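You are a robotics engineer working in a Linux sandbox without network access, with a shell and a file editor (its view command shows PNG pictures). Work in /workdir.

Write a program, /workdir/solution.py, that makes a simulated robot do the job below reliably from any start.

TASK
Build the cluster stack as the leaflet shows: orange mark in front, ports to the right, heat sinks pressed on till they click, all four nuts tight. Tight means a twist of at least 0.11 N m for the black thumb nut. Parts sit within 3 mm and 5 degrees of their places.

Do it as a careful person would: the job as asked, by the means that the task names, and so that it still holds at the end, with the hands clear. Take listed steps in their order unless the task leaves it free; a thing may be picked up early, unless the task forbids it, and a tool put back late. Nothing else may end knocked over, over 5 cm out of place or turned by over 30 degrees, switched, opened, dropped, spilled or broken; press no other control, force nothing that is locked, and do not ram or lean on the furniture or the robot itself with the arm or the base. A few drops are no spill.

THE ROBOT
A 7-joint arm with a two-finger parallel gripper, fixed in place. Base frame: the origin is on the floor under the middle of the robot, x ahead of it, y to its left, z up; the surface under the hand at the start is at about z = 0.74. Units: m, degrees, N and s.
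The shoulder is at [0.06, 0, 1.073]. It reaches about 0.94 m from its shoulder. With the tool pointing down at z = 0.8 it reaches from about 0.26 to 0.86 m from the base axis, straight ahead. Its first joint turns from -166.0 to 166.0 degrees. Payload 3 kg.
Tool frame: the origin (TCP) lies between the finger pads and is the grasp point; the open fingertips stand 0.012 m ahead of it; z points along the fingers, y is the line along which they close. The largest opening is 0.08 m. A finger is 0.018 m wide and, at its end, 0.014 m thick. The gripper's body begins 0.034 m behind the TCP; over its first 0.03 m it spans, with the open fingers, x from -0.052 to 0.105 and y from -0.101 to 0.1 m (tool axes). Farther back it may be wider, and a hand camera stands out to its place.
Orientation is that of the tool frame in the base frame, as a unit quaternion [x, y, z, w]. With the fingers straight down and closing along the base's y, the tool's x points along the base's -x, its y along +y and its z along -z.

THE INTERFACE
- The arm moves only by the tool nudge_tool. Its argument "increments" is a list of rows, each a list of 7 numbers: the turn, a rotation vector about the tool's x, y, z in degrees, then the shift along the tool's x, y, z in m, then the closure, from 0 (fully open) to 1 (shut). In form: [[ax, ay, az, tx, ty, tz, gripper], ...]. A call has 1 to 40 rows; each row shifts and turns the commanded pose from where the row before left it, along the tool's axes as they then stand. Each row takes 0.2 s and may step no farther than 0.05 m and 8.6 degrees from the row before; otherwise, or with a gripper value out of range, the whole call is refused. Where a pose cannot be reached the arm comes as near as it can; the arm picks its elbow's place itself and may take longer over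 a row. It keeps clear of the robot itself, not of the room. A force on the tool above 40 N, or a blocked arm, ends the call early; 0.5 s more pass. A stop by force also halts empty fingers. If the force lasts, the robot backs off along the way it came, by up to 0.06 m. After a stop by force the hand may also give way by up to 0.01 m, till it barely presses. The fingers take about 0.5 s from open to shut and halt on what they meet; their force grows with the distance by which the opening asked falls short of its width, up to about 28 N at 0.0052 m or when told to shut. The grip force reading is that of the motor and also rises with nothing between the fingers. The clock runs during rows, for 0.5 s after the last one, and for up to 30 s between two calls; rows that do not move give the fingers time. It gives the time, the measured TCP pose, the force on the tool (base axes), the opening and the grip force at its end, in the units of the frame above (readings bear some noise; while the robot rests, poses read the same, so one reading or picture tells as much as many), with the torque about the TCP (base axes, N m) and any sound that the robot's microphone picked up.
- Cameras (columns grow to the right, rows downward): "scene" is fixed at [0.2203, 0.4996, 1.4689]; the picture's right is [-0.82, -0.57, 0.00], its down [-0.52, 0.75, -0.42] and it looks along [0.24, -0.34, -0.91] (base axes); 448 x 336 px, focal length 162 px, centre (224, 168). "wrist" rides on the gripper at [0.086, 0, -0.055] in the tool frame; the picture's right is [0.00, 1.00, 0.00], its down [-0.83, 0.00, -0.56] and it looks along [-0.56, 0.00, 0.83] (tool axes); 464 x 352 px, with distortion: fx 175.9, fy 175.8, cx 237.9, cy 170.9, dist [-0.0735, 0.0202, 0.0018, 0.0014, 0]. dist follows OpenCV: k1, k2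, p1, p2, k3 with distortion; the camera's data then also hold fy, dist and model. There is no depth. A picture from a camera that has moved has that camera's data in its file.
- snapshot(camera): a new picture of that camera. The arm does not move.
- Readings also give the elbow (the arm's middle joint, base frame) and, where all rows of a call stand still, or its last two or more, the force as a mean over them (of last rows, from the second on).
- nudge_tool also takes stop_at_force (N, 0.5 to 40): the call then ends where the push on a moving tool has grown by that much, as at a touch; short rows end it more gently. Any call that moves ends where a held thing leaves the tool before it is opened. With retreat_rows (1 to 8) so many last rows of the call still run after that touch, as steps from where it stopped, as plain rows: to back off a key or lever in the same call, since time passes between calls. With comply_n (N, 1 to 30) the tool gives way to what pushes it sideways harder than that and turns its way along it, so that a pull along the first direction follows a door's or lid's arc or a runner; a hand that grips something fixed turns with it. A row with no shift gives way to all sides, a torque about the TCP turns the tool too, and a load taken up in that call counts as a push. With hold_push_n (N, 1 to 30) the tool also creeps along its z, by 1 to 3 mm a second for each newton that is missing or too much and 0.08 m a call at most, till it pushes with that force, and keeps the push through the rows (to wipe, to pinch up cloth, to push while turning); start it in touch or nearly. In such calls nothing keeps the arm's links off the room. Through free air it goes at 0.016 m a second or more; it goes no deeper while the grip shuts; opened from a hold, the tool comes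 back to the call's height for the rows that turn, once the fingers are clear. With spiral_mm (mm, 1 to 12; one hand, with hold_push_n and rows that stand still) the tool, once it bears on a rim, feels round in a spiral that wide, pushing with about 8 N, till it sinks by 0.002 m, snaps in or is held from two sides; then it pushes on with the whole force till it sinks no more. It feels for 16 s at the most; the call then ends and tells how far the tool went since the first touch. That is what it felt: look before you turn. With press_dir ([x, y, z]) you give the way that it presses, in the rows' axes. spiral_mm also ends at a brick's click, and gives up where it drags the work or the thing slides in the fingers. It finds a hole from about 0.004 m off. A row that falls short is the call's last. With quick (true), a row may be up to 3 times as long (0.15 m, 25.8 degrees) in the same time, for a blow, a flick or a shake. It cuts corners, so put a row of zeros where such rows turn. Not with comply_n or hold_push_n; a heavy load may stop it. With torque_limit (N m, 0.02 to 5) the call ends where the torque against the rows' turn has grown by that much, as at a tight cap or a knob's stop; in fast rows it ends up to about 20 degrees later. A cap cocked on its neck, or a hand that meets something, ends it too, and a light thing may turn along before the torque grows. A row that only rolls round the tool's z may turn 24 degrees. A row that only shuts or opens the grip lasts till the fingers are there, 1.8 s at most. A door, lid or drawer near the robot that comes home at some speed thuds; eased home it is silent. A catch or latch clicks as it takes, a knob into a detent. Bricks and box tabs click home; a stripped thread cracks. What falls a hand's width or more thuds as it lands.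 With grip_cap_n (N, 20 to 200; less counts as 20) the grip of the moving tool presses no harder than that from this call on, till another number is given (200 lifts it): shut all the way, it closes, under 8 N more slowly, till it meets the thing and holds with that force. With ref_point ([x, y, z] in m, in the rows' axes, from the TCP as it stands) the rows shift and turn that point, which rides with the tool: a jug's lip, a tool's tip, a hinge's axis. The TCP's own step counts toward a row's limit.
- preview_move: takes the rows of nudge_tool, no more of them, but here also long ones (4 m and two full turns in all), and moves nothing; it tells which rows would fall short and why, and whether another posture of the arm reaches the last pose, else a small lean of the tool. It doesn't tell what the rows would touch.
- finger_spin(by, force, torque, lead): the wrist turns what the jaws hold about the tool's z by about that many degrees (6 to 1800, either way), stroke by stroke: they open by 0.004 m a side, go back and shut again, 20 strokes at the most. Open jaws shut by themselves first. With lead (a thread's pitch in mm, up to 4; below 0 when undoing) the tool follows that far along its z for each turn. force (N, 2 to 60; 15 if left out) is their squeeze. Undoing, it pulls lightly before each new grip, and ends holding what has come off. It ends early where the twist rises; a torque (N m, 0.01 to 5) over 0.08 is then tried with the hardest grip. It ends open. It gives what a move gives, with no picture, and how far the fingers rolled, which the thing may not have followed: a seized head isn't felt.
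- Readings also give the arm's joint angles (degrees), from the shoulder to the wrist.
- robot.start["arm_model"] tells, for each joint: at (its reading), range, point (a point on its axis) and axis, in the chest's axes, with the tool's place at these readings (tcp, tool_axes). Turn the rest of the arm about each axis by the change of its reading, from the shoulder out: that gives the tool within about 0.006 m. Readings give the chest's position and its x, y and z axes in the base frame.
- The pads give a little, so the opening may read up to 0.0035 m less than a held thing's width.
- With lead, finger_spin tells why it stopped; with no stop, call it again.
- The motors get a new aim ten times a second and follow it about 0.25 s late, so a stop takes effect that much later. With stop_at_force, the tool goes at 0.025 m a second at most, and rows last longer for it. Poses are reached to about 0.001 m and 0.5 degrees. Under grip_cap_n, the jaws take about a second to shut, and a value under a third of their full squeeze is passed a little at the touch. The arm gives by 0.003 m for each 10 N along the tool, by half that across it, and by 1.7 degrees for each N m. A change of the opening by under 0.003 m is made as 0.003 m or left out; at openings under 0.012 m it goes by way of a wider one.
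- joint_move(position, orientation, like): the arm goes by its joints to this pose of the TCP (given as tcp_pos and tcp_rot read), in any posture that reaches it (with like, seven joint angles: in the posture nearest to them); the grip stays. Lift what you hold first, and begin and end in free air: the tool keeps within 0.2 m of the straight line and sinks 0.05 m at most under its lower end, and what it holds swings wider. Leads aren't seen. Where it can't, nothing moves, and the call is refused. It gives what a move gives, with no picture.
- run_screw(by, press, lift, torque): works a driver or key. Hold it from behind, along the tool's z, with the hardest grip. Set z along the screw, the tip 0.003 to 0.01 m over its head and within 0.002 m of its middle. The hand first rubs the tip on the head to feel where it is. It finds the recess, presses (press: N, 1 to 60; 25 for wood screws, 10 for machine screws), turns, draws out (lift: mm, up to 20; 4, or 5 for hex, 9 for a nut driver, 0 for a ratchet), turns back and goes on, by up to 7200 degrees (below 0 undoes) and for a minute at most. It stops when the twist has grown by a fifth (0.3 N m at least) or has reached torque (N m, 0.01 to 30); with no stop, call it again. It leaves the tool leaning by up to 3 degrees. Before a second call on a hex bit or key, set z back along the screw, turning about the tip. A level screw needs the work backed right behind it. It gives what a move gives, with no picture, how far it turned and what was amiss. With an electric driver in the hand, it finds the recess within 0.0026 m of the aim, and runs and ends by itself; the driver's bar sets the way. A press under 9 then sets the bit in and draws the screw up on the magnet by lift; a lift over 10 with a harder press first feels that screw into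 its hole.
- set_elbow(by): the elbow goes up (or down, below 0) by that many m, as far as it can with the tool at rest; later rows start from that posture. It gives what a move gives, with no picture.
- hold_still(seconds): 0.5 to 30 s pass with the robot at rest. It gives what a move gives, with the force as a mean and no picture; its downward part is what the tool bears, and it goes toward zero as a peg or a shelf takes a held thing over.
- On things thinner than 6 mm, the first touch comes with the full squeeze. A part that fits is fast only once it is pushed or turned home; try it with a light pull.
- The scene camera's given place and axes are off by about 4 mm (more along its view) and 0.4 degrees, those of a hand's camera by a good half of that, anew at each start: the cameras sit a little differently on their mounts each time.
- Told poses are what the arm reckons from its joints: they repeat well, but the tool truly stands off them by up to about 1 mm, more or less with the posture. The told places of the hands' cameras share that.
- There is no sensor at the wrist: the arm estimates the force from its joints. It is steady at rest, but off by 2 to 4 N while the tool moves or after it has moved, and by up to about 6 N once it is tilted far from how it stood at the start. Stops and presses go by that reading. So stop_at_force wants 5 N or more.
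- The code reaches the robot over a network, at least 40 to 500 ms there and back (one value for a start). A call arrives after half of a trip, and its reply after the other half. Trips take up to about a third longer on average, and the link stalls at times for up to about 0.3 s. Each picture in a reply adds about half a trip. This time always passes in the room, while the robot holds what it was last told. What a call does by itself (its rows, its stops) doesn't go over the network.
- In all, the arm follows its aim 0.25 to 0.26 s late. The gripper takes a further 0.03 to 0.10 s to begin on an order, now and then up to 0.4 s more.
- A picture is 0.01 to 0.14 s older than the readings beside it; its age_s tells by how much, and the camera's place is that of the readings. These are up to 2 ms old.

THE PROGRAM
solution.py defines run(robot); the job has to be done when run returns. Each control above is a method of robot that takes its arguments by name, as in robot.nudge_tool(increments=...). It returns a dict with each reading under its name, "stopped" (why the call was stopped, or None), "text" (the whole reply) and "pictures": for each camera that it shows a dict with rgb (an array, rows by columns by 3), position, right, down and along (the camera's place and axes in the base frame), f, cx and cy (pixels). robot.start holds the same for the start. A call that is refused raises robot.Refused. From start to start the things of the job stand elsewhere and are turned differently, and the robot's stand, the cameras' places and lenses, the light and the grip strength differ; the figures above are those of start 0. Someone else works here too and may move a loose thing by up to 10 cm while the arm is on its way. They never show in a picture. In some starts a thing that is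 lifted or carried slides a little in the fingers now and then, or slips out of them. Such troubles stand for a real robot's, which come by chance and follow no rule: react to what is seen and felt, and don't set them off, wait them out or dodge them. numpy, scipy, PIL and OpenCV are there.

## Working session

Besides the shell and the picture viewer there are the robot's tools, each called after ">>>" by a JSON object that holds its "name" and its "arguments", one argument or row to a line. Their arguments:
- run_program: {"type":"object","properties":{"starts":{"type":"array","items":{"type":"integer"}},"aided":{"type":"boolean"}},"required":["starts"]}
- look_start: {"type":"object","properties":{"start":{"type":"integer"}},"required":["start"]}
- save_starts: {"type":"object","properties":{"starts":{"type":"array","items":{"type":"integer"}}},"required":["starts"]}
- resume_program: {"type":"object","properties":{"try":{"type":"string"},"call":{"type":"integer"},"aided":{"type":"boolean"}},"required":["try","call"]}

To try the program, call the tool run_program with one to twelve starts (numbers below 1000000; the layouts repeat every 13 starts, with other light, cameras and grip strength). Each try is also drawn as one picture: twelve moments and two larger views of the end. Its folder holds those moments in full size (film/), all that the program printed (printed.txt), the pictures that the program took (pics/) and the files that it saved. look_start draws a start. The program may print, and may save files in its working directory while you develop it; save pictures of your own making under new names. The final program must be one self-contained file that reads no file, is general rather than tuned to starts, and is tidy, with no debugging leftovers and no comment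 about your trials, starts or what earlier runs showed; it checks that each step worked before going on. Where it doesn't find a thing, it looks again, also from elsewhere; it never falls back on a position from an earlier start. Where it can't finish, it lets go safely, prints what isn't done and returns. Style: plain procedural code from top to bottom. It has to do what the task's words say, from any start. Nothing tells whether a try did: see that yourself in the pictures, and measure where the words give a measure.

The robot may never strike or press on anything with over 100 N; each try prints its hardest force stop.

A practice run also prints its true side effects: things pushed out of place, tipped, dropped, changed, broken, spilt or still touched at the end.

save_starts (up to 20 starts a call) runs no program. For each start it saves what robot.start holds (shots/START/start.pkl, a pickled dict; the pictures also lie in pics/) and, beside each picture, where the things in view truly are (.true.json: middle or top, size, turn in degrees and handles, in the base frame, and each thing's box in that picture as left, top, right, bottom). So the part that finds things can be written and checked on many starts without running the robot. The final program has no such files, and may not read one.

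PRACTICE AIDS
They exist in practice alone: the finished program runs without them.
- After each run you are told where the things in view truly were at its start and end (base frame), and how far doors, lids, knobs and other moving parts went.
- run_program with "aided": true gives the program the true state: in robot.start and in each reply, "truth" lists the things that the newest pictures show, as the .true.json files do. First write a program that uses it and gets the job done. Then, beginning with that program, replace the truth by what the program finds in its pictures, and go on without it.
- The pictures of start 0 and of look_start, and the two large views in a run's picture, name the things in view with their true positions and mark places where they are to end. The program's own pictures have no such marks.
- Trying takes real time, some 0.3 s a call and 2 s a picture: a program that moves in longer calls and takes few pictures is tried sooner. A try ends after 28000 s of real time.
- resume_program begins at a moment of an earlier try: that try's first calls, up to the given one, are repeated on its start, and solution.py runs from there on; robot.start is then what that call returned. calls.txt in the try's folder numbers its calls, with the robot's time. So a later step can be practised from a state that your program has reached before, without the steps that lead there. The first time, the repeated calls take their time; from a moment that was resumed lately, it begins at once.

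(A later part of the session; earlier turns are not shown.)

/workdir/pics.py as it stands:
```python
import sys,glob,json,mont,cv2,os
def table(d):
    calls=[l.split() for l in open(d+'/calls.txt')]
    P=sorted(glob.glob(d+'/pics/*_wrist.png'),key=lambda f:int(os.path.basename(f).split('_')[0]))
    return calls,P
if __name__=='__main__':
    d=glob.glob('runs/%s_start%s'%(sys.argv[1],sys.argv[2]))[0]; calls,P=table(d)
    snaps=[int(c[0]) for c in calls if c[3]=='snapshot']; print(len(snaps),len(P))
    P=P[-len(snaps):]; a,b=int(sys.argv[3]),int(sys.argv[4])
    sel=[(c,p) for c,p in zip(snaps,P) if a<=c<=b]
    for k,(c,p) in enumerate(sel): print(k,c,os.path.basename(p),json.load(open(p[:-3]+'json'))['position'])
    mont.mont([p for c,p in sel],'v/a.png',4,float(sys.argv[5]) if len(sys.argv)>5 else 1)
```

>>> {"name": "run_program", "arguments": {
  "starts": [210,207,104,212,213,214,215,216,217,218,219,223],
  "aided": false
}}

```text
start 210: the program ran to its end; ended at 1904 s after 821 calls; force stops 0; side effects: none; picture: runs/034_start210/film.png
truly, at the start (base frame, m): cluster base middle [0.369, 0.493, 0.781], turned -133.0 degrees; green node board middle [0.552, 0.361, 0.749], turned 76.0 degrees; white spacer middle [0.217, 0.724, 0.751], turned 63.0 degrees; white spacer middle [0.343, 0.664, 0.751], turned 111.0 degrees; white spacer middle [0.602, 0.5, 0.751], turned -52.0 degrees; blue node board middle [0.238, 0.57, 0.749], turned 114.0 degrees; white spacer middle [0.373, 0.698, 0.751], turned -64.0 degrees; white spacer middle [0.503, 0.511, 0.751], turned -157.0 degrees; white spacer middle [0.477, 0.464, 0.751], turned -100.0 degrees; white spacer middle [0.469, 0.601, 0.751], turned -9.0 degrees; vented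 cover middle [0.505, 0.663, 0.758], turned -44.0 degrees; clip-on heat sink middle [0.534, 0.482, 0.747], turned -57.0 degrees; clip-on heat sink middle [0.646, 0.459, 0.747], turned -75.0 degrees; black thumb nut middle [0.429, 0.57, 0.745], turned -23.0 degrees; black thumb nut middle [0.417, 0.355, 0.745], turned -25.0 degrees; black thumb nut middle [0.411, 0.427, 0.745], turned -43.0 degrees
truly, at the end (base frame, m): cluster base middle [0.37, 0.489, 0.781], turned -34.0 degrees; green node board middle [0.371, 0.489, 0.771], turned -34.0 degrees; white spacer middle [0.324, 0.492, 0.798], turned 148.0 degrees; white spacer middle [0.39, 0.449, 0.775], turned -133.0 degrees; blue node board middle [0.371, 0.488, 0.794], turned -34.0 degrees; white spacer middle [0.39, 0.449, 0.798], turned 51.0 degrees; vented cover middle [0.37, 0.489, 0.811], turned -34.0 degrees; clip-on heat sink middle [0.362, 0.492, 0.795], turned 56.0 degrees; black thumb nut middle [0.35, 0.529, 0.818], turned -131.0 degrees; black thumb nut middle [0.414, 0.485, 0.818], turned 70.0 degrees; black thumb nut middle [0.325, 0.493, 0.818], turned -48.0 degrees; black thumb nut middle [0.39, 0.449, 0.818], turned 47.0 degrees; board rest middle [0.505, 0.663, 0.748], turned -44.0 degrees; cluster leaflet middle [0.561, 0.818, 0.873], turned -45.0 degrees
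truly, parts that move: charger lid turns from 0 (shut) to 110 (open) degrees: -0 at the start, -0 to -0 on the way, -0 at the end; kitchen scale tare button slides from 0 (shut) to 2 (open) mm: -0 at the start, -0 to -0 on the way, -0 at the end
The stack is built and its nuts are tight.

start 207: the program ran to its end; ended at 2155 s after 947 calls; force stops 0; side effects: none; picture: runs/034_start207/film.png
truly, at the start (base frame, m): cluster base middle [0.462, 0.484, 0.781], turned -63.0 degrees; green node board middle [0.684, 0.436, 0.769], turned 27.0 degrees; white spacer middle [0.322, 0.481, 0.751], turned -53.0 degrees; white spacer middle [0.32, 0.601, 0.751], turned -176.0 degrees; white spacer middle [0.388, 0.372, 0.751], turned 127.0 degrees; white spacer middle [0.242, 0.552, 0.751], turned 44.0 degrees; blue node board middle [0.34, 0.751, 0.752], turned -67.0 degrees; white spacer middle [0.316, 0.531, 0.751], turned 7.0 degrees; white spacer middle [0.305, 0.57, 0.751], turned 128.0 degrees; white spacer middle [0.358, 0.401, 0.751], turned 29.0 degrees; white spacer middle [0.279, 0.48, 0.751], turned -65.0 degrees; vented cover middle [0.506, 0.613, 0.758], turned -40.0 degrees; clip-on heat sink middle [0.539, 0.368, 0.747], turned -73.0 degrees; clip-on heat sink middle [0.675, 0.446, 0.747], turned -66.0 degrees; black thumb nut middle [0.487, 0.332, 0.745], turned 26.0 degrees; black thumb nut middle [0.413, 0.291, 0.745], turned -52.0 degrees
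truly, at the end (base frame, m): cluster base middle [0.46, 0.483, 0.781], turned -41.0 degrees; green node board middle [0.46, 0.483, 0.771], turned -41.0 degrees; white spacer middle [0.475, 0.441, 0.798], turned 173.0 degrees; white spacer middle [0.416, 0.492, 0.798], turned 93.0 degrees; blue node board middle [0.46, 0.483, 0.794], turned -41.0 degrees; white spacer middle [0.475, 0.441, 0.775], turned -75.0 degrees; vented cover middle [0.46, 0.483, 0.811], turned -41.0 degrees; clip-on heat sink middle [0.452, 0.487, 0.795], turned -41.0 degrees; black thumb nut middle [0.445, 0.525, 0.818], turned -27.0 degrees; black thumb nut middle [0.416, 0.492, 0.818], turned 36.0 degrees; black thumb nut middle [0.475, 0.44, 0.818], turned -11.0 degrees; black thumb nut middle [0.504, 0.474, 0.818], turned -36.0 degrees; board rest middle [0.506, 0.613, 0.748], turned -40.0 degrees; cluster leaflet middle [0.592, 0.772, 0.873], turned -49.0 degrees
truly, parts that move: kitchen scale tare button slides from 0 (shut) to 2 (open) mm: -0 at the start, -0 to -0 on the way, -0 at the end; charger lid turns from 0 (shut) to 110 (open) degrees: -0 at the start, -0 to -0 on the way, -0 at the end
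green: there is no free spot on the desk
green: there is no free spot on the desk
nut: it is not on its seat
The stack is built and its nuts are tight.

start 104: the program ran to its end; ended at 2130 s after 794 calls; force stops 0; side effects: none; picture: runs/034_start104/film.png
truly, at the start (base frame, m): cluster base middle [0.344, 0.427, 0.781], turned 120.0 degrees; green node board middle [0.473, 0.31, 0.749], turned -74.0 degrees; white spacer middle [0.293, 0.634, 0.751], turned 78.0 degrees; white spacer middle [0.168, 0.523, 0.751], turned 51.0 degrees; white spacer middle [0.391, 0.565, 0.751], turned 43.0 degrees; white spacer middle [0.262, 0.742, 0.751], turned -74.0 degrees; blue node board middle [0.481, 0.644, 0.765], turned 133.0 degrees; white spacer middle [0.22, 0.511, 0.751], turned -76.0 degrees; white spacer middle [0.186, 0.586, 0.751], turned 39.0 degrees; white spacer middle [0.245, 0.665, 0.751], turned -21.0 degrees; white spacer middle [0.469, 0.522, 0.751], turned -88.0 degrees; vented cover middle [0.572, 0.569, 0.758], turned -45.0 degrees; clip-on heat sink middle [0.526, 0.398, 0.747], turned -125.0 degrees; clip-on heat sink middle [0.627, 0.423, 0.747], turned 119.0 degrees; grey tray middle [0.138, 0.817, 0.752], turned -45.0 degrees
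truly, at the end (base frame, m): cluster base middle [0.342, 0.421, 0.781], turned -32.0 degrees; green node board middle [0.343, 0.42, 0.771], turned -32.0 degrees; white spacer middle [0.363, 0.381, 0.798], turned 97.0 degrees; blue node board middle [0.343, 0.42, 0.794], turned -32.0 degrees; white spacer middle [0.297, 0.423, 0.798], turned -166.0 degrees; white spacer middle [0.363, 0.382, 0.775], turned 109.0 degrees; vented cover middle [0.342, 0.421, 0.811], turned 147.0 degrees; clip-on heat sink middle [0.334, 0.423, 0.795], turned -32.0 degrees; black thumb nut middle [0.321, 0.46, 0.818], turned -91.0 degrees; black thumb nut middle [0.363, 0.381, 0.818], turned 147.0 degrees; black thumb nut middle [0.387, 0.418, 0.818], turned 147.0 degrees; black thumb nut middle [0.297, 0.423, 0.818], turned -172.0 degrees; board rest middle [0.572, 0.569, 0.748], turned -45.0 degrees
truly, parts that move: charger lid turns from 0 (shut) to 110 (open) degrees: -0 at the start, -0 to -0 on the way, -0 at the end; kitchen scale tare button slides from 0 (shut) to 2 (open) mm: -0 at the start, -0 to -0 on the way, -0 at the end
The stack is built and its nuts are tight.

start 212: the program ran to its end; ended at 2330 s after 923 calls; force stops 0; side effects: none; picture: runs/034_start212/film.png
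truly, at the start (base frame, m): cluster base middle [0.663, 0.104, 0.781], turned -100.0 degrees; green node board middle [0.709, -0.189, 0.749], turned 173.0 degrees; white spacer middle [0.746, 0.152, 0.751], turned -53.0 degrees; white spacer middle [0.671, 0.212, 0.751], turned 170.0 degrees; blue node board middle [0.921, -0.096, 0.768], turned 65.0 degrees; white spacer middle [0.798, 0.078, 0.751], turned -179.0 degrees; white spacer middle [0.779, 0.12, 0.751], turned 172.0 degrees; white spacer middle [0.789, 0.16, 0.751], turned -28.0 degrees; white spacer middle [0.747, 0.255, 0.751], turned 152.0 degrees; vented cover middle [0.907, 0.013, 0.758], turned -81.0 degrees; clip-on heat sink middle [0.826, -0.041, 0.747], turned -165.0 degrees; clip-on heat sink middle [0.814, -0.18, 0.747], turned -127.0 degrees; black thumb nut middle [0.619, -0.004, 0.745], turned 109.0 degrees; black thumb nut middle [0.709, -0.008, 0.745], turned -72.0 degrees; black thumb nut middle [0.634, -0.06, 0.745], turned -112.0 degrees; black thumb nut middle [0.621, -0.199, 0.745], turned -75.0 degrees
truly, at the end (base frame, m): cluster base middle [0.663, 0.104, 0.781], turned -82.0 degrees; green node board middle [0.663, 0.104, 0.771], turned -82.0 degrees; white spacer middle [0.646, 0.062, 0.775], turned 142.0 degrees; white spacer middle [0.647, 0.063, 0.798], turned 123.0 degrees; blue node board middle [0.663, 0.103, 0.794], turned -82.0 degrees; white spacer middle [0.636, 0.14, 0.798], turned -161.0 degrees; vented cover middle [0.663, 0.105, 0.811], turned -82.0 degrees; clip-on heat sink middle [0.66, 0.112, 0.795], turned -172.0 degrees; black thumb nut middle [0.646, 0.063, 0.818], turned 116.0 degrees; black thumb nut middle [0.635, 0.14, 0.818], turned -108.0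 degrees; black thumb nut middle [0.69, 0.069, 0.818], turned -108.0 degrees; black thumb nut middle [0.679, 0.146, 0.818], turned -38.0 degrees; board rest middle [0.915, 0.013, 0.748], turned -81.0 degrees
truly, parts that move: kitchen scale tare button slides from 0 (shut) to 2 (open) mm: -0 at the start, -0 to -0 on the way, -0 at the end
nut: it is not to be seen where it was
The stack is built and its nuts are tight.

start 213: the program ran to its end; ended at 2510 s after 924 calls; force stops 0; side effects: none; picture: runs/034_start213/film.png
truly, at the start (base frame, m): cluster base middle [0.667, 0.281, 0.781], turned 37.0 degrees; green node board middle [0.757, 0.132, 0.755], turned 38.0 degrees; white spacer middle [0.459, 0.327, 0.751], turned 4.0 degrees; white spacer middle [0.586, 0.398, 0.751], turned -152.0 degrees; blue node board middle [0.725, 0.453, 0.765], turned -50.0 degrees; white spacer middle [0.596, 0.214, 0.751], turned -4.0 degrees; white spacer middle [0.583, 0.331, 0.751], turned 39.0 degrees; vented cover middle [0.808, 0.355, 0.758], turned -50.0 degrees; clip-on heat sink middle [0.755, 0.24, 0.747], turned -34.0 degrees; clip-on heat sink middle [0.852, 0.216, 0.747], turned -72.0 degrees; black thumb nut middle [0.681, 0.176, 0.745], turned -45.0 degrees; black thumb nut middle [0.612, 0.171, 0.745], turned -25.0 degrees
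truly, at the end (base frame, m): cluster base middle [0.661, 0.282, 0.781], turned -62.0 degrees; green node board middle [0.661, 0.28, 0.771], turned -62.0 degrees; white spacer middle [0.659, 0.237, 0.798], turned -122.0 degrees; white spacer middle [0.659, 0.237, 0.775], turned 144.0 degrees; blue node board middle [0.661, 0.281, 0.794], turned -62.0 degrees; white spacer middle [0.623, 0.306, 0.798], turned 23.0 degrees; vented cover middle [0.661, 0.282, 0.811], turned 117.0 degrees; clip-on heat sink middle [0.655, 0.288, 0.795], turned -62.0 degrees; black thumb nut middle [0.623, 0.306, 0.818], turned 153.0 degrees; black thumb nut middle [0.699, 0.257, 0.818], turned -144.0 degrees; black thumb nut middle [0.662, 0.326, 0.818], turned -139.0 degrees; black thumb nut middle [0.66, 0.237, 0.818], turned 140.0 degrees; board rest middle [0.808, 0.355, 0.748], turned -50.0 degrees; cluster leaflet middle [0.924, 0.495, 0.873], turned -43.0 degrees
truly, parts that move: kitchen scale tare button slides from 0 (shut) to 2 (open) mm: -0 at the start, -0 to -0 on the way, -0 at the end
sink: it is not to be seen where it was
cover: it does not go on
The stack is built and its nuts are tight.

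start 214: the program ran to its end; ended at 2349 s after 845 calls; force stops 0; side effects: none; picture: runs/034_start214/film.png
truly, at the start (base frame, m): cluster base middle [0.397, 0.406, 0.781], turned 151.0 degrees; green node board middle [0.614, 0.415, 0.758], turned 87.0 degrees; white spacer middle [0.516, 0.482, 0.751], turned -162.0 degrees; white spacer middle [0.279, 0.332, 0.751], turned -114.0 degrees; white spacer middle [0.403, 0.502, 0.751], turned -138.0 degrees; blue node board middle [0.35, 0.627, 0.765], turned -142.0 degrees; white spacer middle [0.453, 0.546, 0.751], turned 121.0 degrees; white spacer middle [0.407, 0.537, 0.751], turned -27.0 degrees; white spacer middle [0.311, 0.504, 0.751], turned -77.0 degrees; white spacer middle [0.525, 0.57, 0.751], turned -52.0 degrees; vented cover middle [0.454, 0.618, 0.758], turned 1.0 degrees; clip-on heat sink middle [0.599, 0.552, 0.747], turned 11.0 degrees; clip-on heat sink middle [0.67, 0.537, 0.747], turned -147.0 degrees; black thumb nut middle [0.598, 0.483, 0.745], turned 19.0 degrees; black thumb nut middle [0.681, 0.392, 0.745], turned -25.0 degrees
truly, at the end (base frame, m): cluster base middle [0.393, 0.4, 0.781], turned -41.0 degrees; green node board middle [0.393, 0.399, 0.771], turned -41.0 degrees; white spacer middle [0.349, 0.409, 0.798], turned 134.0 degrees; blue node board middle [0.393, 0.399, 0.794], turned -41.0 degrees; white spacer middle [0.408, 0.357, 0.775], turned 122.0 degrees; white spacer middle [0.407, 0.357, 0.798], turned 127.0 degrees; vented cover middle [0.393, 0.4, 0.811], turned -41.0 degrees; clip-on heat sink middle [0.385, 0.403, 0.795], turned 49.0 degrees; black thumb nut middle [0.436, 0.391, 0.818], turned -169.0 degrees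; black thumb nut middle [0.349, 0.409, 0.818], turned 146.0 degrees; black thumb nut middle [0.378, 0.442, 0.818], turned 142.0 degrees; black thumb nut middle [0.407, 0.358, 0.818], turned 76.0 degrees; board rest middle [0.454, 0.618, 0.748], turned 1.0 degrees
truly, parts that move: kitchen scale tare button slides from 0 (shut) to 2 (open) mm: -0 at the start, -0 to -0 on the way, -0 at the end
nut: it is not to be seen where it was
The stack is built and its nuts are tight.

start 215: the program ran to its end; ended at 2159 s after 951 calls; force stops 0; side effects: none; picture: runs/034_start215/film.png
truly, at the start (base frame, m): cluster base middle [0.415, 0.299, 0.781], turned 132.0 degrees; green node board middle [0.678, 0.279, 0.763], turned 31.0 degrees; white spacer middle [0.358, 0.441, 0.751], turned -74.0 degrees; white spacer middle [0.541, 0.476, 0.751], turned 17.0 degrees; white spacer middle [0.604, 0.402, 0.751], turned 32.0 degrees; white spacer middle [0.486, 0.441, 0.751], turned -68.0 degrees; blue node board middle [0.758, 0.398, 0.76], turned 126.0 degrees; white spacer middle [0.496, 0.503, 0.751], turned 6.0 degrees; white spacer middle [0.676, 0.509, 0.751], turned 11.0 degrees; white spacer middle [0.239, 0.525, 0.751], turned 110.0 degrees; white spacer middle [0.47, 0.374, 0.751], turned -25.0 degrees; vented cover middle [0.598, 0.508, 0.758], turned -41.0 degrees; clip-on heat sink middle [0.664, 0.289, 0.747], turned -36.0 degrees; clip-on heat sink middle [0.721, 0.248, 0.747], turned -36.0 degrees; black thumb nut middle [0.567, 0.31, 0.745], turned -59.0 degrees; black thumb nut middle [0.527, 0.206, 0.745], turned -35.0 degrees
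truly, at the end (base frame, m): cluster base middle [0.413, 0.293, 0.781], turned -52.0 degrees; green node board middle [0.413, 0.292, 0.771], turned -52.0 degrees; white spacer middle [0.372, 0.309, 0.798], turned -31.0 degrees; blue node board middle [0.413, 0.292, 0.794], turned -52.0 degrees; white spacer middle [0.419, 0.248, 0.798], turned -10.0 degrees; white spacer middle [0.42, 0.248, 0.775], turned -91.0 degrees; vented cover middle [0.413, 0.293, 0.811], turned 128.0 degrees; clip-on heat sink middle [0.406, 0.298, 0.795], turned 128.0 degrees; black thumb nut middle [0.406, 0.337, 0.818], turned 122.0 degrees; black thumb nut middle [0.454, 0.275, 0.818], turned 35.0 degrees; black thumb nut middle [0.42, 0.248, 0.818], turned 113.0 degrees; black thumb nut middle [0.372, 0.31, 0.819], turned 147.0 degrees; board rest middle [0.598, 0.508, 0.748], turned -41.0 degrees
truly, parts that move: kitchen scale tare button slides from 0 (shut) to 2 (open) mm: -0 at the start, -0 to -0 on the way, -0 at the end
spacer: it has been moved
spacer: it slipped out of the fingers
spacer: it is not on its seat
cover: it slipped out of the fingers
cover: it is not on its seat
The stack is built and its nuts are tight.

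start 216: the program ran to its end; ended at 2085 s after 834 calls; force stops 0; side effects: none; picture: runs/034_start216/film.png
truly, at the start (base frame, m): cluster base middle [0.493, 0.3, 0.781], turned -33.0 degrees; green node board middle [0.768, 0.222, 0.749], turned -125.0 degrees; white spacer middle [0.622, 0.152, 0.751], turned 108.0 degrees; white spacer middle [0.462, 0.208, 0.751], turned 154.0 degrees; white spacer middle [0.448, 0.421, 0.751], turned 164.0 degrees; white spacer middle [0.402, 0.371, 0.751], turned 146.0 degrees; blue node board middle [0.461, 0.573, 0.749], turned -121.0 degrees; white spacer middle [0.355, 0.524, 0.751], turned -116.0 degrees; white spacer middle [0.549, 0.548, 0.751], turned 104.0 degrees; white spacer middle [0.533, 0.168, 0.751], turned -174.0 degrees; white spacer middle [0.36, 0.425, 0.751], turned 50.0 degrees; vented cover middle [0.626, 0.407, 0.758], turned -45.0 degrees; clip-on heat sink middle [0.619, 0.236, 0.747], turned -36.0 degrees; clip-on heat sink middle [0.695, 0.189, 0.747], turned -59.0 degrees; black thumb nut middle [0.555, 0.134, 0.745], turned -105.0 degrees; black thumb nut middle [0.653, 0.209, 0.745], turned 86.0 degrees
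truly, at the end (base frame, m): cluster base middle [0.487, 0.296, 0.781], turned -54.0 degrees; green node board middle [0.488, 0.295, 0.771], turned -53.0 degrees; white spacer middle [0.493, 0.252, 0.775], turned 130.0 degrees; blue node board middle [0.488, 0.295, 0.794], turned -54.0 degrees; white spacer middle [0.447, 0.314, 0.798], turned 160.0 degrees; white spacer middle [0.493, 0.251, 0.798], turned 70.0 degrees; vented cover middle [0.488, 0.296, 0.811], turned -54.0 degrees; clip-on heat sink middle [0.482, 0.301, 0.795], turned -54.0 degrees; black thumb nut middle [0.493, 0.251, 0.818], turned -134.0 degrees; black thumb nut middle [0.446, 0.314, 0.818], turned 79.0 degrees; black thumb nut middle [0.482, 0.34, 0.818], turned -89.0 degrees; black thumb nut middle [0.528, 0.277, 0.818], turned -46.0 degrees; board rest middle [0.626, 0.407, 0.748], turned -45.0 degrees; cluster leaflet middle [0.753, 0.56, 0.873], turned -54.0 degrees
truly, parts that move: kitchen scale tare button slides from 0 (shut) to 2 (open) mm: -0 at the start, -0 to -0 on the way, -0 at the end
The stack is built and its nuts are tight.

start 217: the program ran to its end; ended at 2033 s after 844 calls; force stops 0; side effects: none; picture: runs/034_start217/film.png
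truly, at the start (base frame, m): cluster base middle [0.438, 0.512, 0.781], turned -115.0 degrees; green node board middle [0.6, 0.327, 0.754], turned 79.0 degrees; white spacer middle [0.354, 0.576, 0.751], turned -13.0 degrees; white spacer middle [0.282, 0.704, 0.751], turned -72.0 degrees; white spacer middle [0.3, 0.543, 0.751], turned 76.0 degrees; white spacer middle [0.636, 0.604, 0.751], turned 157.0 degrees; blue node board middle [0.446, 0.712, 0.765], turned -48.0 degrees; white spacer middle [0.222, 0.647, 0.751], turned 75.0 degrees; white spacer middle [0.509, 0.732, 0.751], turned 144.0 degrees; white spacer middle [0.559, 0.507, 0.751], turned 159.0 degrees; white spacer middle [0.25, 0.732, 0.751], turned 89.0 degrees; vented cover middle [0.533, 0.617, 0.758], turned -48.0 degrees; clip-on heat sink middle [0.543, 0.43, 0.747], turned -56.0 degrees; clip-on heat sink middle [0.637, 0.413, 0.747], turned -177.0 degrees; black thumb nut middle [0.457, 0.361, 0.745], turned -28.0 degrees; black thumb nut middle [0.494, 0.381, 0.745], turned -57.0 degrees
truly, at the end (base frame, m): cluster base middle [0.435, 0.51, 0.781], turned -39.0 degrees; green node board middle [0.435, 0.509, 0.771], turned -40.0 degrees; white spacer middle [0.391, 0.518, 0.798], turned -97.0 degrees; blue node board middle [0.436, 0.51, 0.794], turned -39.0 degrees; white spacer middle [0.45, 0.468, 0.775], turned 176.0 degrees; white spacer middle [0.45, 0.469, 0.798], turned -105.0 degrees; vented cover middle [0.435, 0.51, 0.811], turned -39.0 degrees; clip-on heat sink middle [0.428, 0.514, 0.795], turned -39.0 degrees; black thumb nut middle [0.39, 0.518, 0.818], turned 32.0 degrees; black thumb nut middle [0.479, 0.502, 0.818], turned 1.0 degrees; black thumb nut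 middle [0.418, 0.552, 0.818], turned 42.0 degrees; black thumb nut middle [0.451, 0.468, 0.818], turned 26.0 degrees; board rest middle [0.533, 0.617, 0.748], turned -48.0 degrees; cluster leaflet middle [0.735, 0.735, 0.873], turned -37.0 degrees
truly, parts that move: charger lid turns from 0 (shut) to 110 (open) degrees: -0 at the start, -0 to -0 on the way, -0 at the end; kitchen scale tare button slides from 0 (shut) to 2 (open) mm: -0 at the start, -0 to -0 on the way, -0 at the end
The stack is built and its nuts are tight.

start 218: the program ran to its end; ended at 2031 s after 803 calls; force stops 0; side effects: none; picture: runs/034_start218/film.png
truly, at the start (base frame, m): cluster base middle [0.37, 0.413, 0.781], turned 107.0 degrees; green node board middle [0.707, 0.617, 0.757], turned -129.0 degrees; white spacer middle [0.361, 0.56, 0.751], turned -97.0 degrees; white spacer middle [0.279, 0.487, 0.751], turned 156.0 degrees; white spacer middle [0.563, 0.511, 0.751], turned -61.0 degrees; blue node board middle [0.268, 0.641, 0.762], turned 147.0 degrees; white spacer middle [0.27, 0.357, 0.751], turned 152.0 degrees; white spacer middle [0.262, 0.562, 0.751], turned 15.0 degrees; white spacer middle [0.482, 0.574, 0.751], turned 84.0 degrees; vented cover middle [0.443, 0.636, 0.758], turned 3.0 degrees; clip-on heat sink middle [0.629, 0.488, 0.747], turned 29.0 degrees; clip-on heat sink middle [0.676, 0.569, 0.747], turned 14.0 degrees; black thumb nut middle [0.49, 0.458, 0.745], turned 37.0 degrees; black thumb nut middle [0.513, 0.361, 0.745], turned 34.0 degrees; black thumb nut middle [0.667, 0.371, 0.745], turned 22.0 degrees; black thumb nut middle [0.626, 0.408, 0.745], turned 12.0 degrees
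truly, at the end (base frame, m): cluster base middle [0.368, 0.408, 0.781], turned -36.0 degrees; green node board middle [0.369, 0.406, 0.771], turned -36.0 degrees; white spacer middle [0.387, 0.367, 0.798], turned 133.0 degrees; white spacer middle [0.324, 0.412, 0.775], turned 65.0 degrees; blue node board middle [0.369, 0.407, 0.794], turned -36.0 degrees; white spacer middle [0.387, 0.367, 0.775], turned -6.0 degrees; white spacer middle [0.323, 0.413, 0.798], turned -39.0 degrees; vented cover middle [0.368, 0.408, 0.811], turned -36.0 degrees; clip-on heat sink middle [0.361, 0.411, 0.795], turned -126.0 degrees; black thumb nut middle [0.323, 0.413, 0.818], turned 153.0 degrees; black thumb nut middle [0.412, 0.403, 0.818], turned -93.0 degrees; black thumb nut middle [0.387, 0.367, 0.818], turned -108.0 degrees; black thumb nut middle [0.349, 0.448, 0.818], turned -139.0 degrees; board rest middle [0.443, 0.636, 0.748], turned 3.0 degrees
truly, parts that move: kitchen scale tare button slides from 0 (shut) to 2 (open) mm: -0 at the start, -0 to -0 on the way, -0 at the end
cover: it slipped out of the fingers
cover: it is not on its seat
The stack is built and its nuts are tight.

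start 219: the program ran to its end; ended at 2289 s after 816 calls; force stops 0; side effects: none; picture: runs/034_start219/film.png
truly, at the start (base frame, m): cluster base middle [0.404, 0.556, 0.781], turned -47.0 degrees; green node board middle [0.636, 0.4, 0.76], turned -146.0 degrees; white spacer middle [0.356, 0.706, 0.751], turned -115.0 degrees; white spacer middle [0.436, 0.426, 0.751], turned -59.0 degrees; white spacer middle [0.368, 0.413, 0.751], turned -174.0 degrees; white spacer middle [0.505, 0.559, 0.751], turned -92.0 degrees; blue node board middle [0.275, 0.592, 0.749], turned -135.0 degrees; white spacer middle [0.485, 0.472, 0.751], turned 120.0 degrees; white spacer middle [0.373, 0.473, 0.751], turned 78.0 degrees; vented cover middle [0.531, 0.675, 0.758], turned -39.0 degrees; clip-on heat sink middle [0.487, 0.608, 0.747], turned -15.0 degrees; clip-on heat sink middle [0.614, 0.423, 0.747], turned -76.0 degrees; black thumb nut middle [0.554, 0.466, 0.745], turned -13.0 degrees; black thumb nut middle [0.406, 0.384, 0.745], turned -81.0 degrees; black thumb nut middle [0.541, 0.514, 0.745], turned -45.0 degrees; black thumb nut middle [0.563, 0.32, 0.745], turned 7.0 degrees
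truly, at the end (base frame, m): cluster base middle [0.401, 0.555, 0.781], turned -34.0 degrees; green node board middle [0.403, 0.555, 0.771], turned -34.0 degrees; white spacer middle [0.357, 0.558, 0.798], turned -67.0 degrees; blue node board middle [0.402, 0.554, 0.794], turned -34.0 degrees; white spacer middle [0.421, 0.515, 0.775], turned 115.0 degrees; white spacer middle [0.422, 0.515, 0.798], turned 54.0 degrees; vented cover middle [0.401, 0.555, 0.811], turned -34.0 degrees; clip-on heat sink middle [0.393, 0.558, 0.795], turned -123.0 degrees; black thumb nut middle [0.446, 0.552, 0.818], turned -4.0 degrees; black thumb nut middle [0.422, 0.515, 0.818], turned -103.0 degrees; black thumb nut middle [0.357, 0.558, 0.818], turned -16.0 degrees; black thumb nut middle [0.381, 0.595, 0.818], turned 29.0 degrees; board rest middle [0.531, 0.675, 0.748], turned -39.0 degrees; cluster leaflet middle [0.612, 0.864, 0.873], turned -51.0 degrees
truly, parts that move: charger lid turns from 0 (shut) to 110 (open) degrees: -0 at the start, -0 to -0 on the way, -0 at the end; kitchen scale tare button slides from 0 (shut) to 2 (open) mm: -0 at the start, -0 to -0 on the way, -0 at the end
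cover: it slipped out of the fingers
cover: it is not on its seat
nut: it has been moved
nut: it is not to be seen where it was
The stack is built and its nuts are tight.

start 223: the program ran to its end; ended at 2075 s after 877 calls; force stops 0; side effects: none; picture: runs/034_start223/film.png
truly, at the start (base frame, m): cluster base middle [0.369, 0.493, 0.781], turned -133.0 degrees; green node board middle [0.552, 0.361, 0.749], turned 76.0 degrees; white spacer middle [0.217, 0.724, 0.751], turned 63.0 degrees; white spacer middle [0.145, 0.669, 0.751], turned -139.0 degrees; white spacer middle [0.343, 0.664, 0.751], turned 111.0 degrees; blue node board middle [0.238, 0.57, 0.749], turned 114.0 degrees; white spacer middle [0.373, 0.698, 0.751], turned -64.0 degrees; white spacer middle [0.503, 0.511, 0.751], turned -157.0 degrees; white spacer middle [0.477, 0.464, 0.751], turned -100.0 degrees; white spacer middle [0.469, 0.601, 0.751], turned -9.0 degrees; vented cover middle [0.505, 0.663, 0.758], turned -44.0 degrees; clip-on heat sink middle [0.534, 0.482, 0.747], turned -57.0 degrees; clip-on heat sink middle [0.646, 0.459, 0.747], turned -75.0 degrees; black thumb nut middle [0.429, 0.57, 0.745], turned -23.0 degrees; black thumb nut middle [0.417, 0.355, 0.745], turned -25.0 degrees; black thumb nut middle [0.411, 0.427, 0.745], turned -43.0 degrees
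truly, at the end (base frame, m): cluster base middle [0.37, 0.49, 0.781], turned -33.0 degrees; green node board middle [0.371, 0.49, 0.771], turned -33.0 degrees; white spacer middle [0.39, 0.45, 0.798], turned 161.0 degrees; white spacer middle [0.39, 0.45, 0.775], turned -132.0 degrees; blue node board middle [0.371, 0.49, 0.794], turned -34.0 degrees; vented cover middle [0.37, 0.49, 0.811], turned -34.0 degrees; clip-on heat sink middle [0.362, 0.493, 0.795], turned 56.0 degrees; black thumb nut middle [0.35, 0.53, 0.818], turned -156.0 degrees; black thumb nut middle [0.415, 0.487, 0.818], turned 69.0 degrees; black thumb nut middle [0.325, 0.493, 0.818], turned -51.0 degrees; black thumb nut middle [0.391, 0.45, 0.818], turned 48.0 degrees; board rest middle [0.506, 0.664, 0.748], turned -44.0 degrees; cluster leaflet middle [0.561, 0.818, 0.873], turned -45.0 degrees
truly, parts that move: charger lid turns from 0 (shut) to 110 (open) degrees: -0 at the start, -0 to -0 on the way, -0 at the end; kitchen scale tare button slides from 0 (shut) to 2 (open) mm: -0 at the start, -0 to -0 on the way, -0 at the end
cover: the fingers did not close on it
The stack is built and its nuts are tight.
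```

```bash
cd /workdir; python3 pics.py 034 207 64 130 0.7 | awk '{printf "%s:%s%s%s%s ",$1,$2,$4,$5,$6}'; sed -n 70,100p runs/034_start207/calls.txt | awk '{printf "%s:%s:%s ",$1,$2,substr($4,1,4)}'
```

```text
368:369 0:64[0.6315,0.3645,0.9155] 1:66[0.7462,0.3801,0.9154] 2:69[0.7793,0.4813,0.8561] 3:71[0.7806,0.4816,0.8564] 4:73[0.7839,0.4831,0.8265] 5:76[0.784,0.4831,0.8564] 6:79[0.4205,0.5375,0.8758] 7:85[0.466,0.5777,0.8936] 8:87[0.3698,0.512,0.8928] 9:89[0.2971,0.6022,0.8934] 10:97[0.4119,0.5402,0.8749] 11:99[0.4149,0.5421,0.8741] 12:101[0.4223,0.529,0.8479] 13:104[0.4217,0.529,0.8775] 14:107[0.6036,0.4739,0.8741] 15:115[0.4243,0.53,0.8733] 16:120[0.4702,0.6176,0.8939] 17:122[0.4106,0.5186,0.8938] 18:124[0.3071,0.5691,0.895] 19:130[0.418,0.543,0.8749] 70:133.1:nudg 71:133.2:snap 72:136.5:nudg 73:136.6:snap 74:137.8:nudg 75:139.6:nudg 76:139.8:snap 77:140.1:prev 78:144.9:nudg 79:145.0:snap 80:148.4:nudg 81:149.7:nudg 82:151.5:nudg 83:155.3:nudg 84:156.4:set_ 85:156.6:snap 86:160.3:nudg 87:160.4:snap 88:164.1:nudg 89:164.2:snap 90:167.0:prev 91:167.2:prev 92:167.4:prev 93:167.6:prev 94:167.8:prev 95:169.5:nudg 96:175.1:nudg 97:175.2:snap 98:176.5:nudg 99:176.6:snap 100:179.9:nudg 
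```

View /workdir/v/a.png

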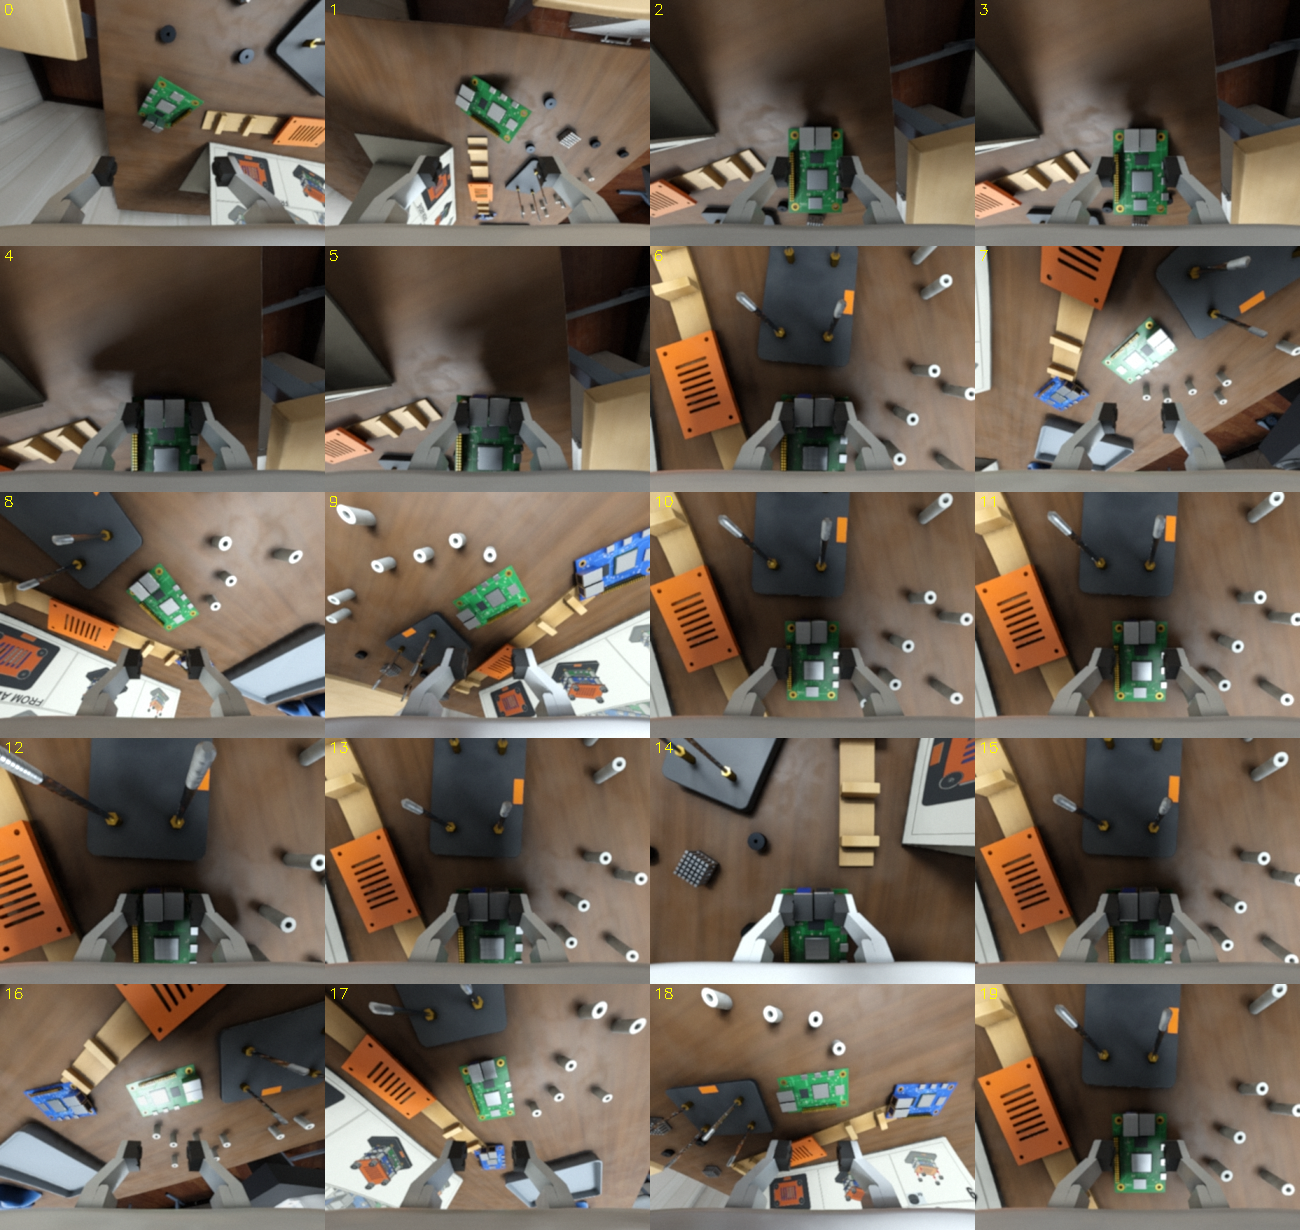

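```bash
cd /workdir && cmp solution.py final_034.py && wc -l src/*.py solution.py && ls
```

```text
   280 src/a_core.py
   130 src/b_models.py
   133 src/c_motion.py
   169 src/d_room.py
   210 src/e_find.py
   234 src/e_stray.py
   203 src/f_plan.py
   261 src/g_map.py
   429 src/h_job.py
  2049 solution.py
  4098 total
__pycache__
ba.py
ba2.pkl
basedata.pk
basedata.py
baset.py
baset2.py
body.py
body10.py
body14.py
build.sh
dev.py
devrun.py
ed.py
ed1.py
explib.py
far.py
final_032.py
final_034.py
fix1.py
fix2.py
fix3.py
fix4.py
fix5.py
flat.py
held.py
heldp.py
heldt.py
hov.py
inject.py
joint.py
lg.sh
lib10.py
lib15.py
maps.py
miss.py
mkmaps.py
mont.py
moved.py
nutcases.pk
nutt.py
nutt2.py
o.py
o1.txt
o2.py
o2.txt
pics
pics.py
plantest.py
q.py
reft.py
runs
seat2.npy
seat2.py
seat3.py
seatcases.pk
seatcases2.pk
seatt.py
shots
solution.py
src
src_v1
src_v2
src_v3
start0
stray.py
sub.py
t1.py
t2.py
t207.py
t207b.py
t207c.py
t208.py
t210.py
t210b.py
t210c.py
v
vis0.py
```

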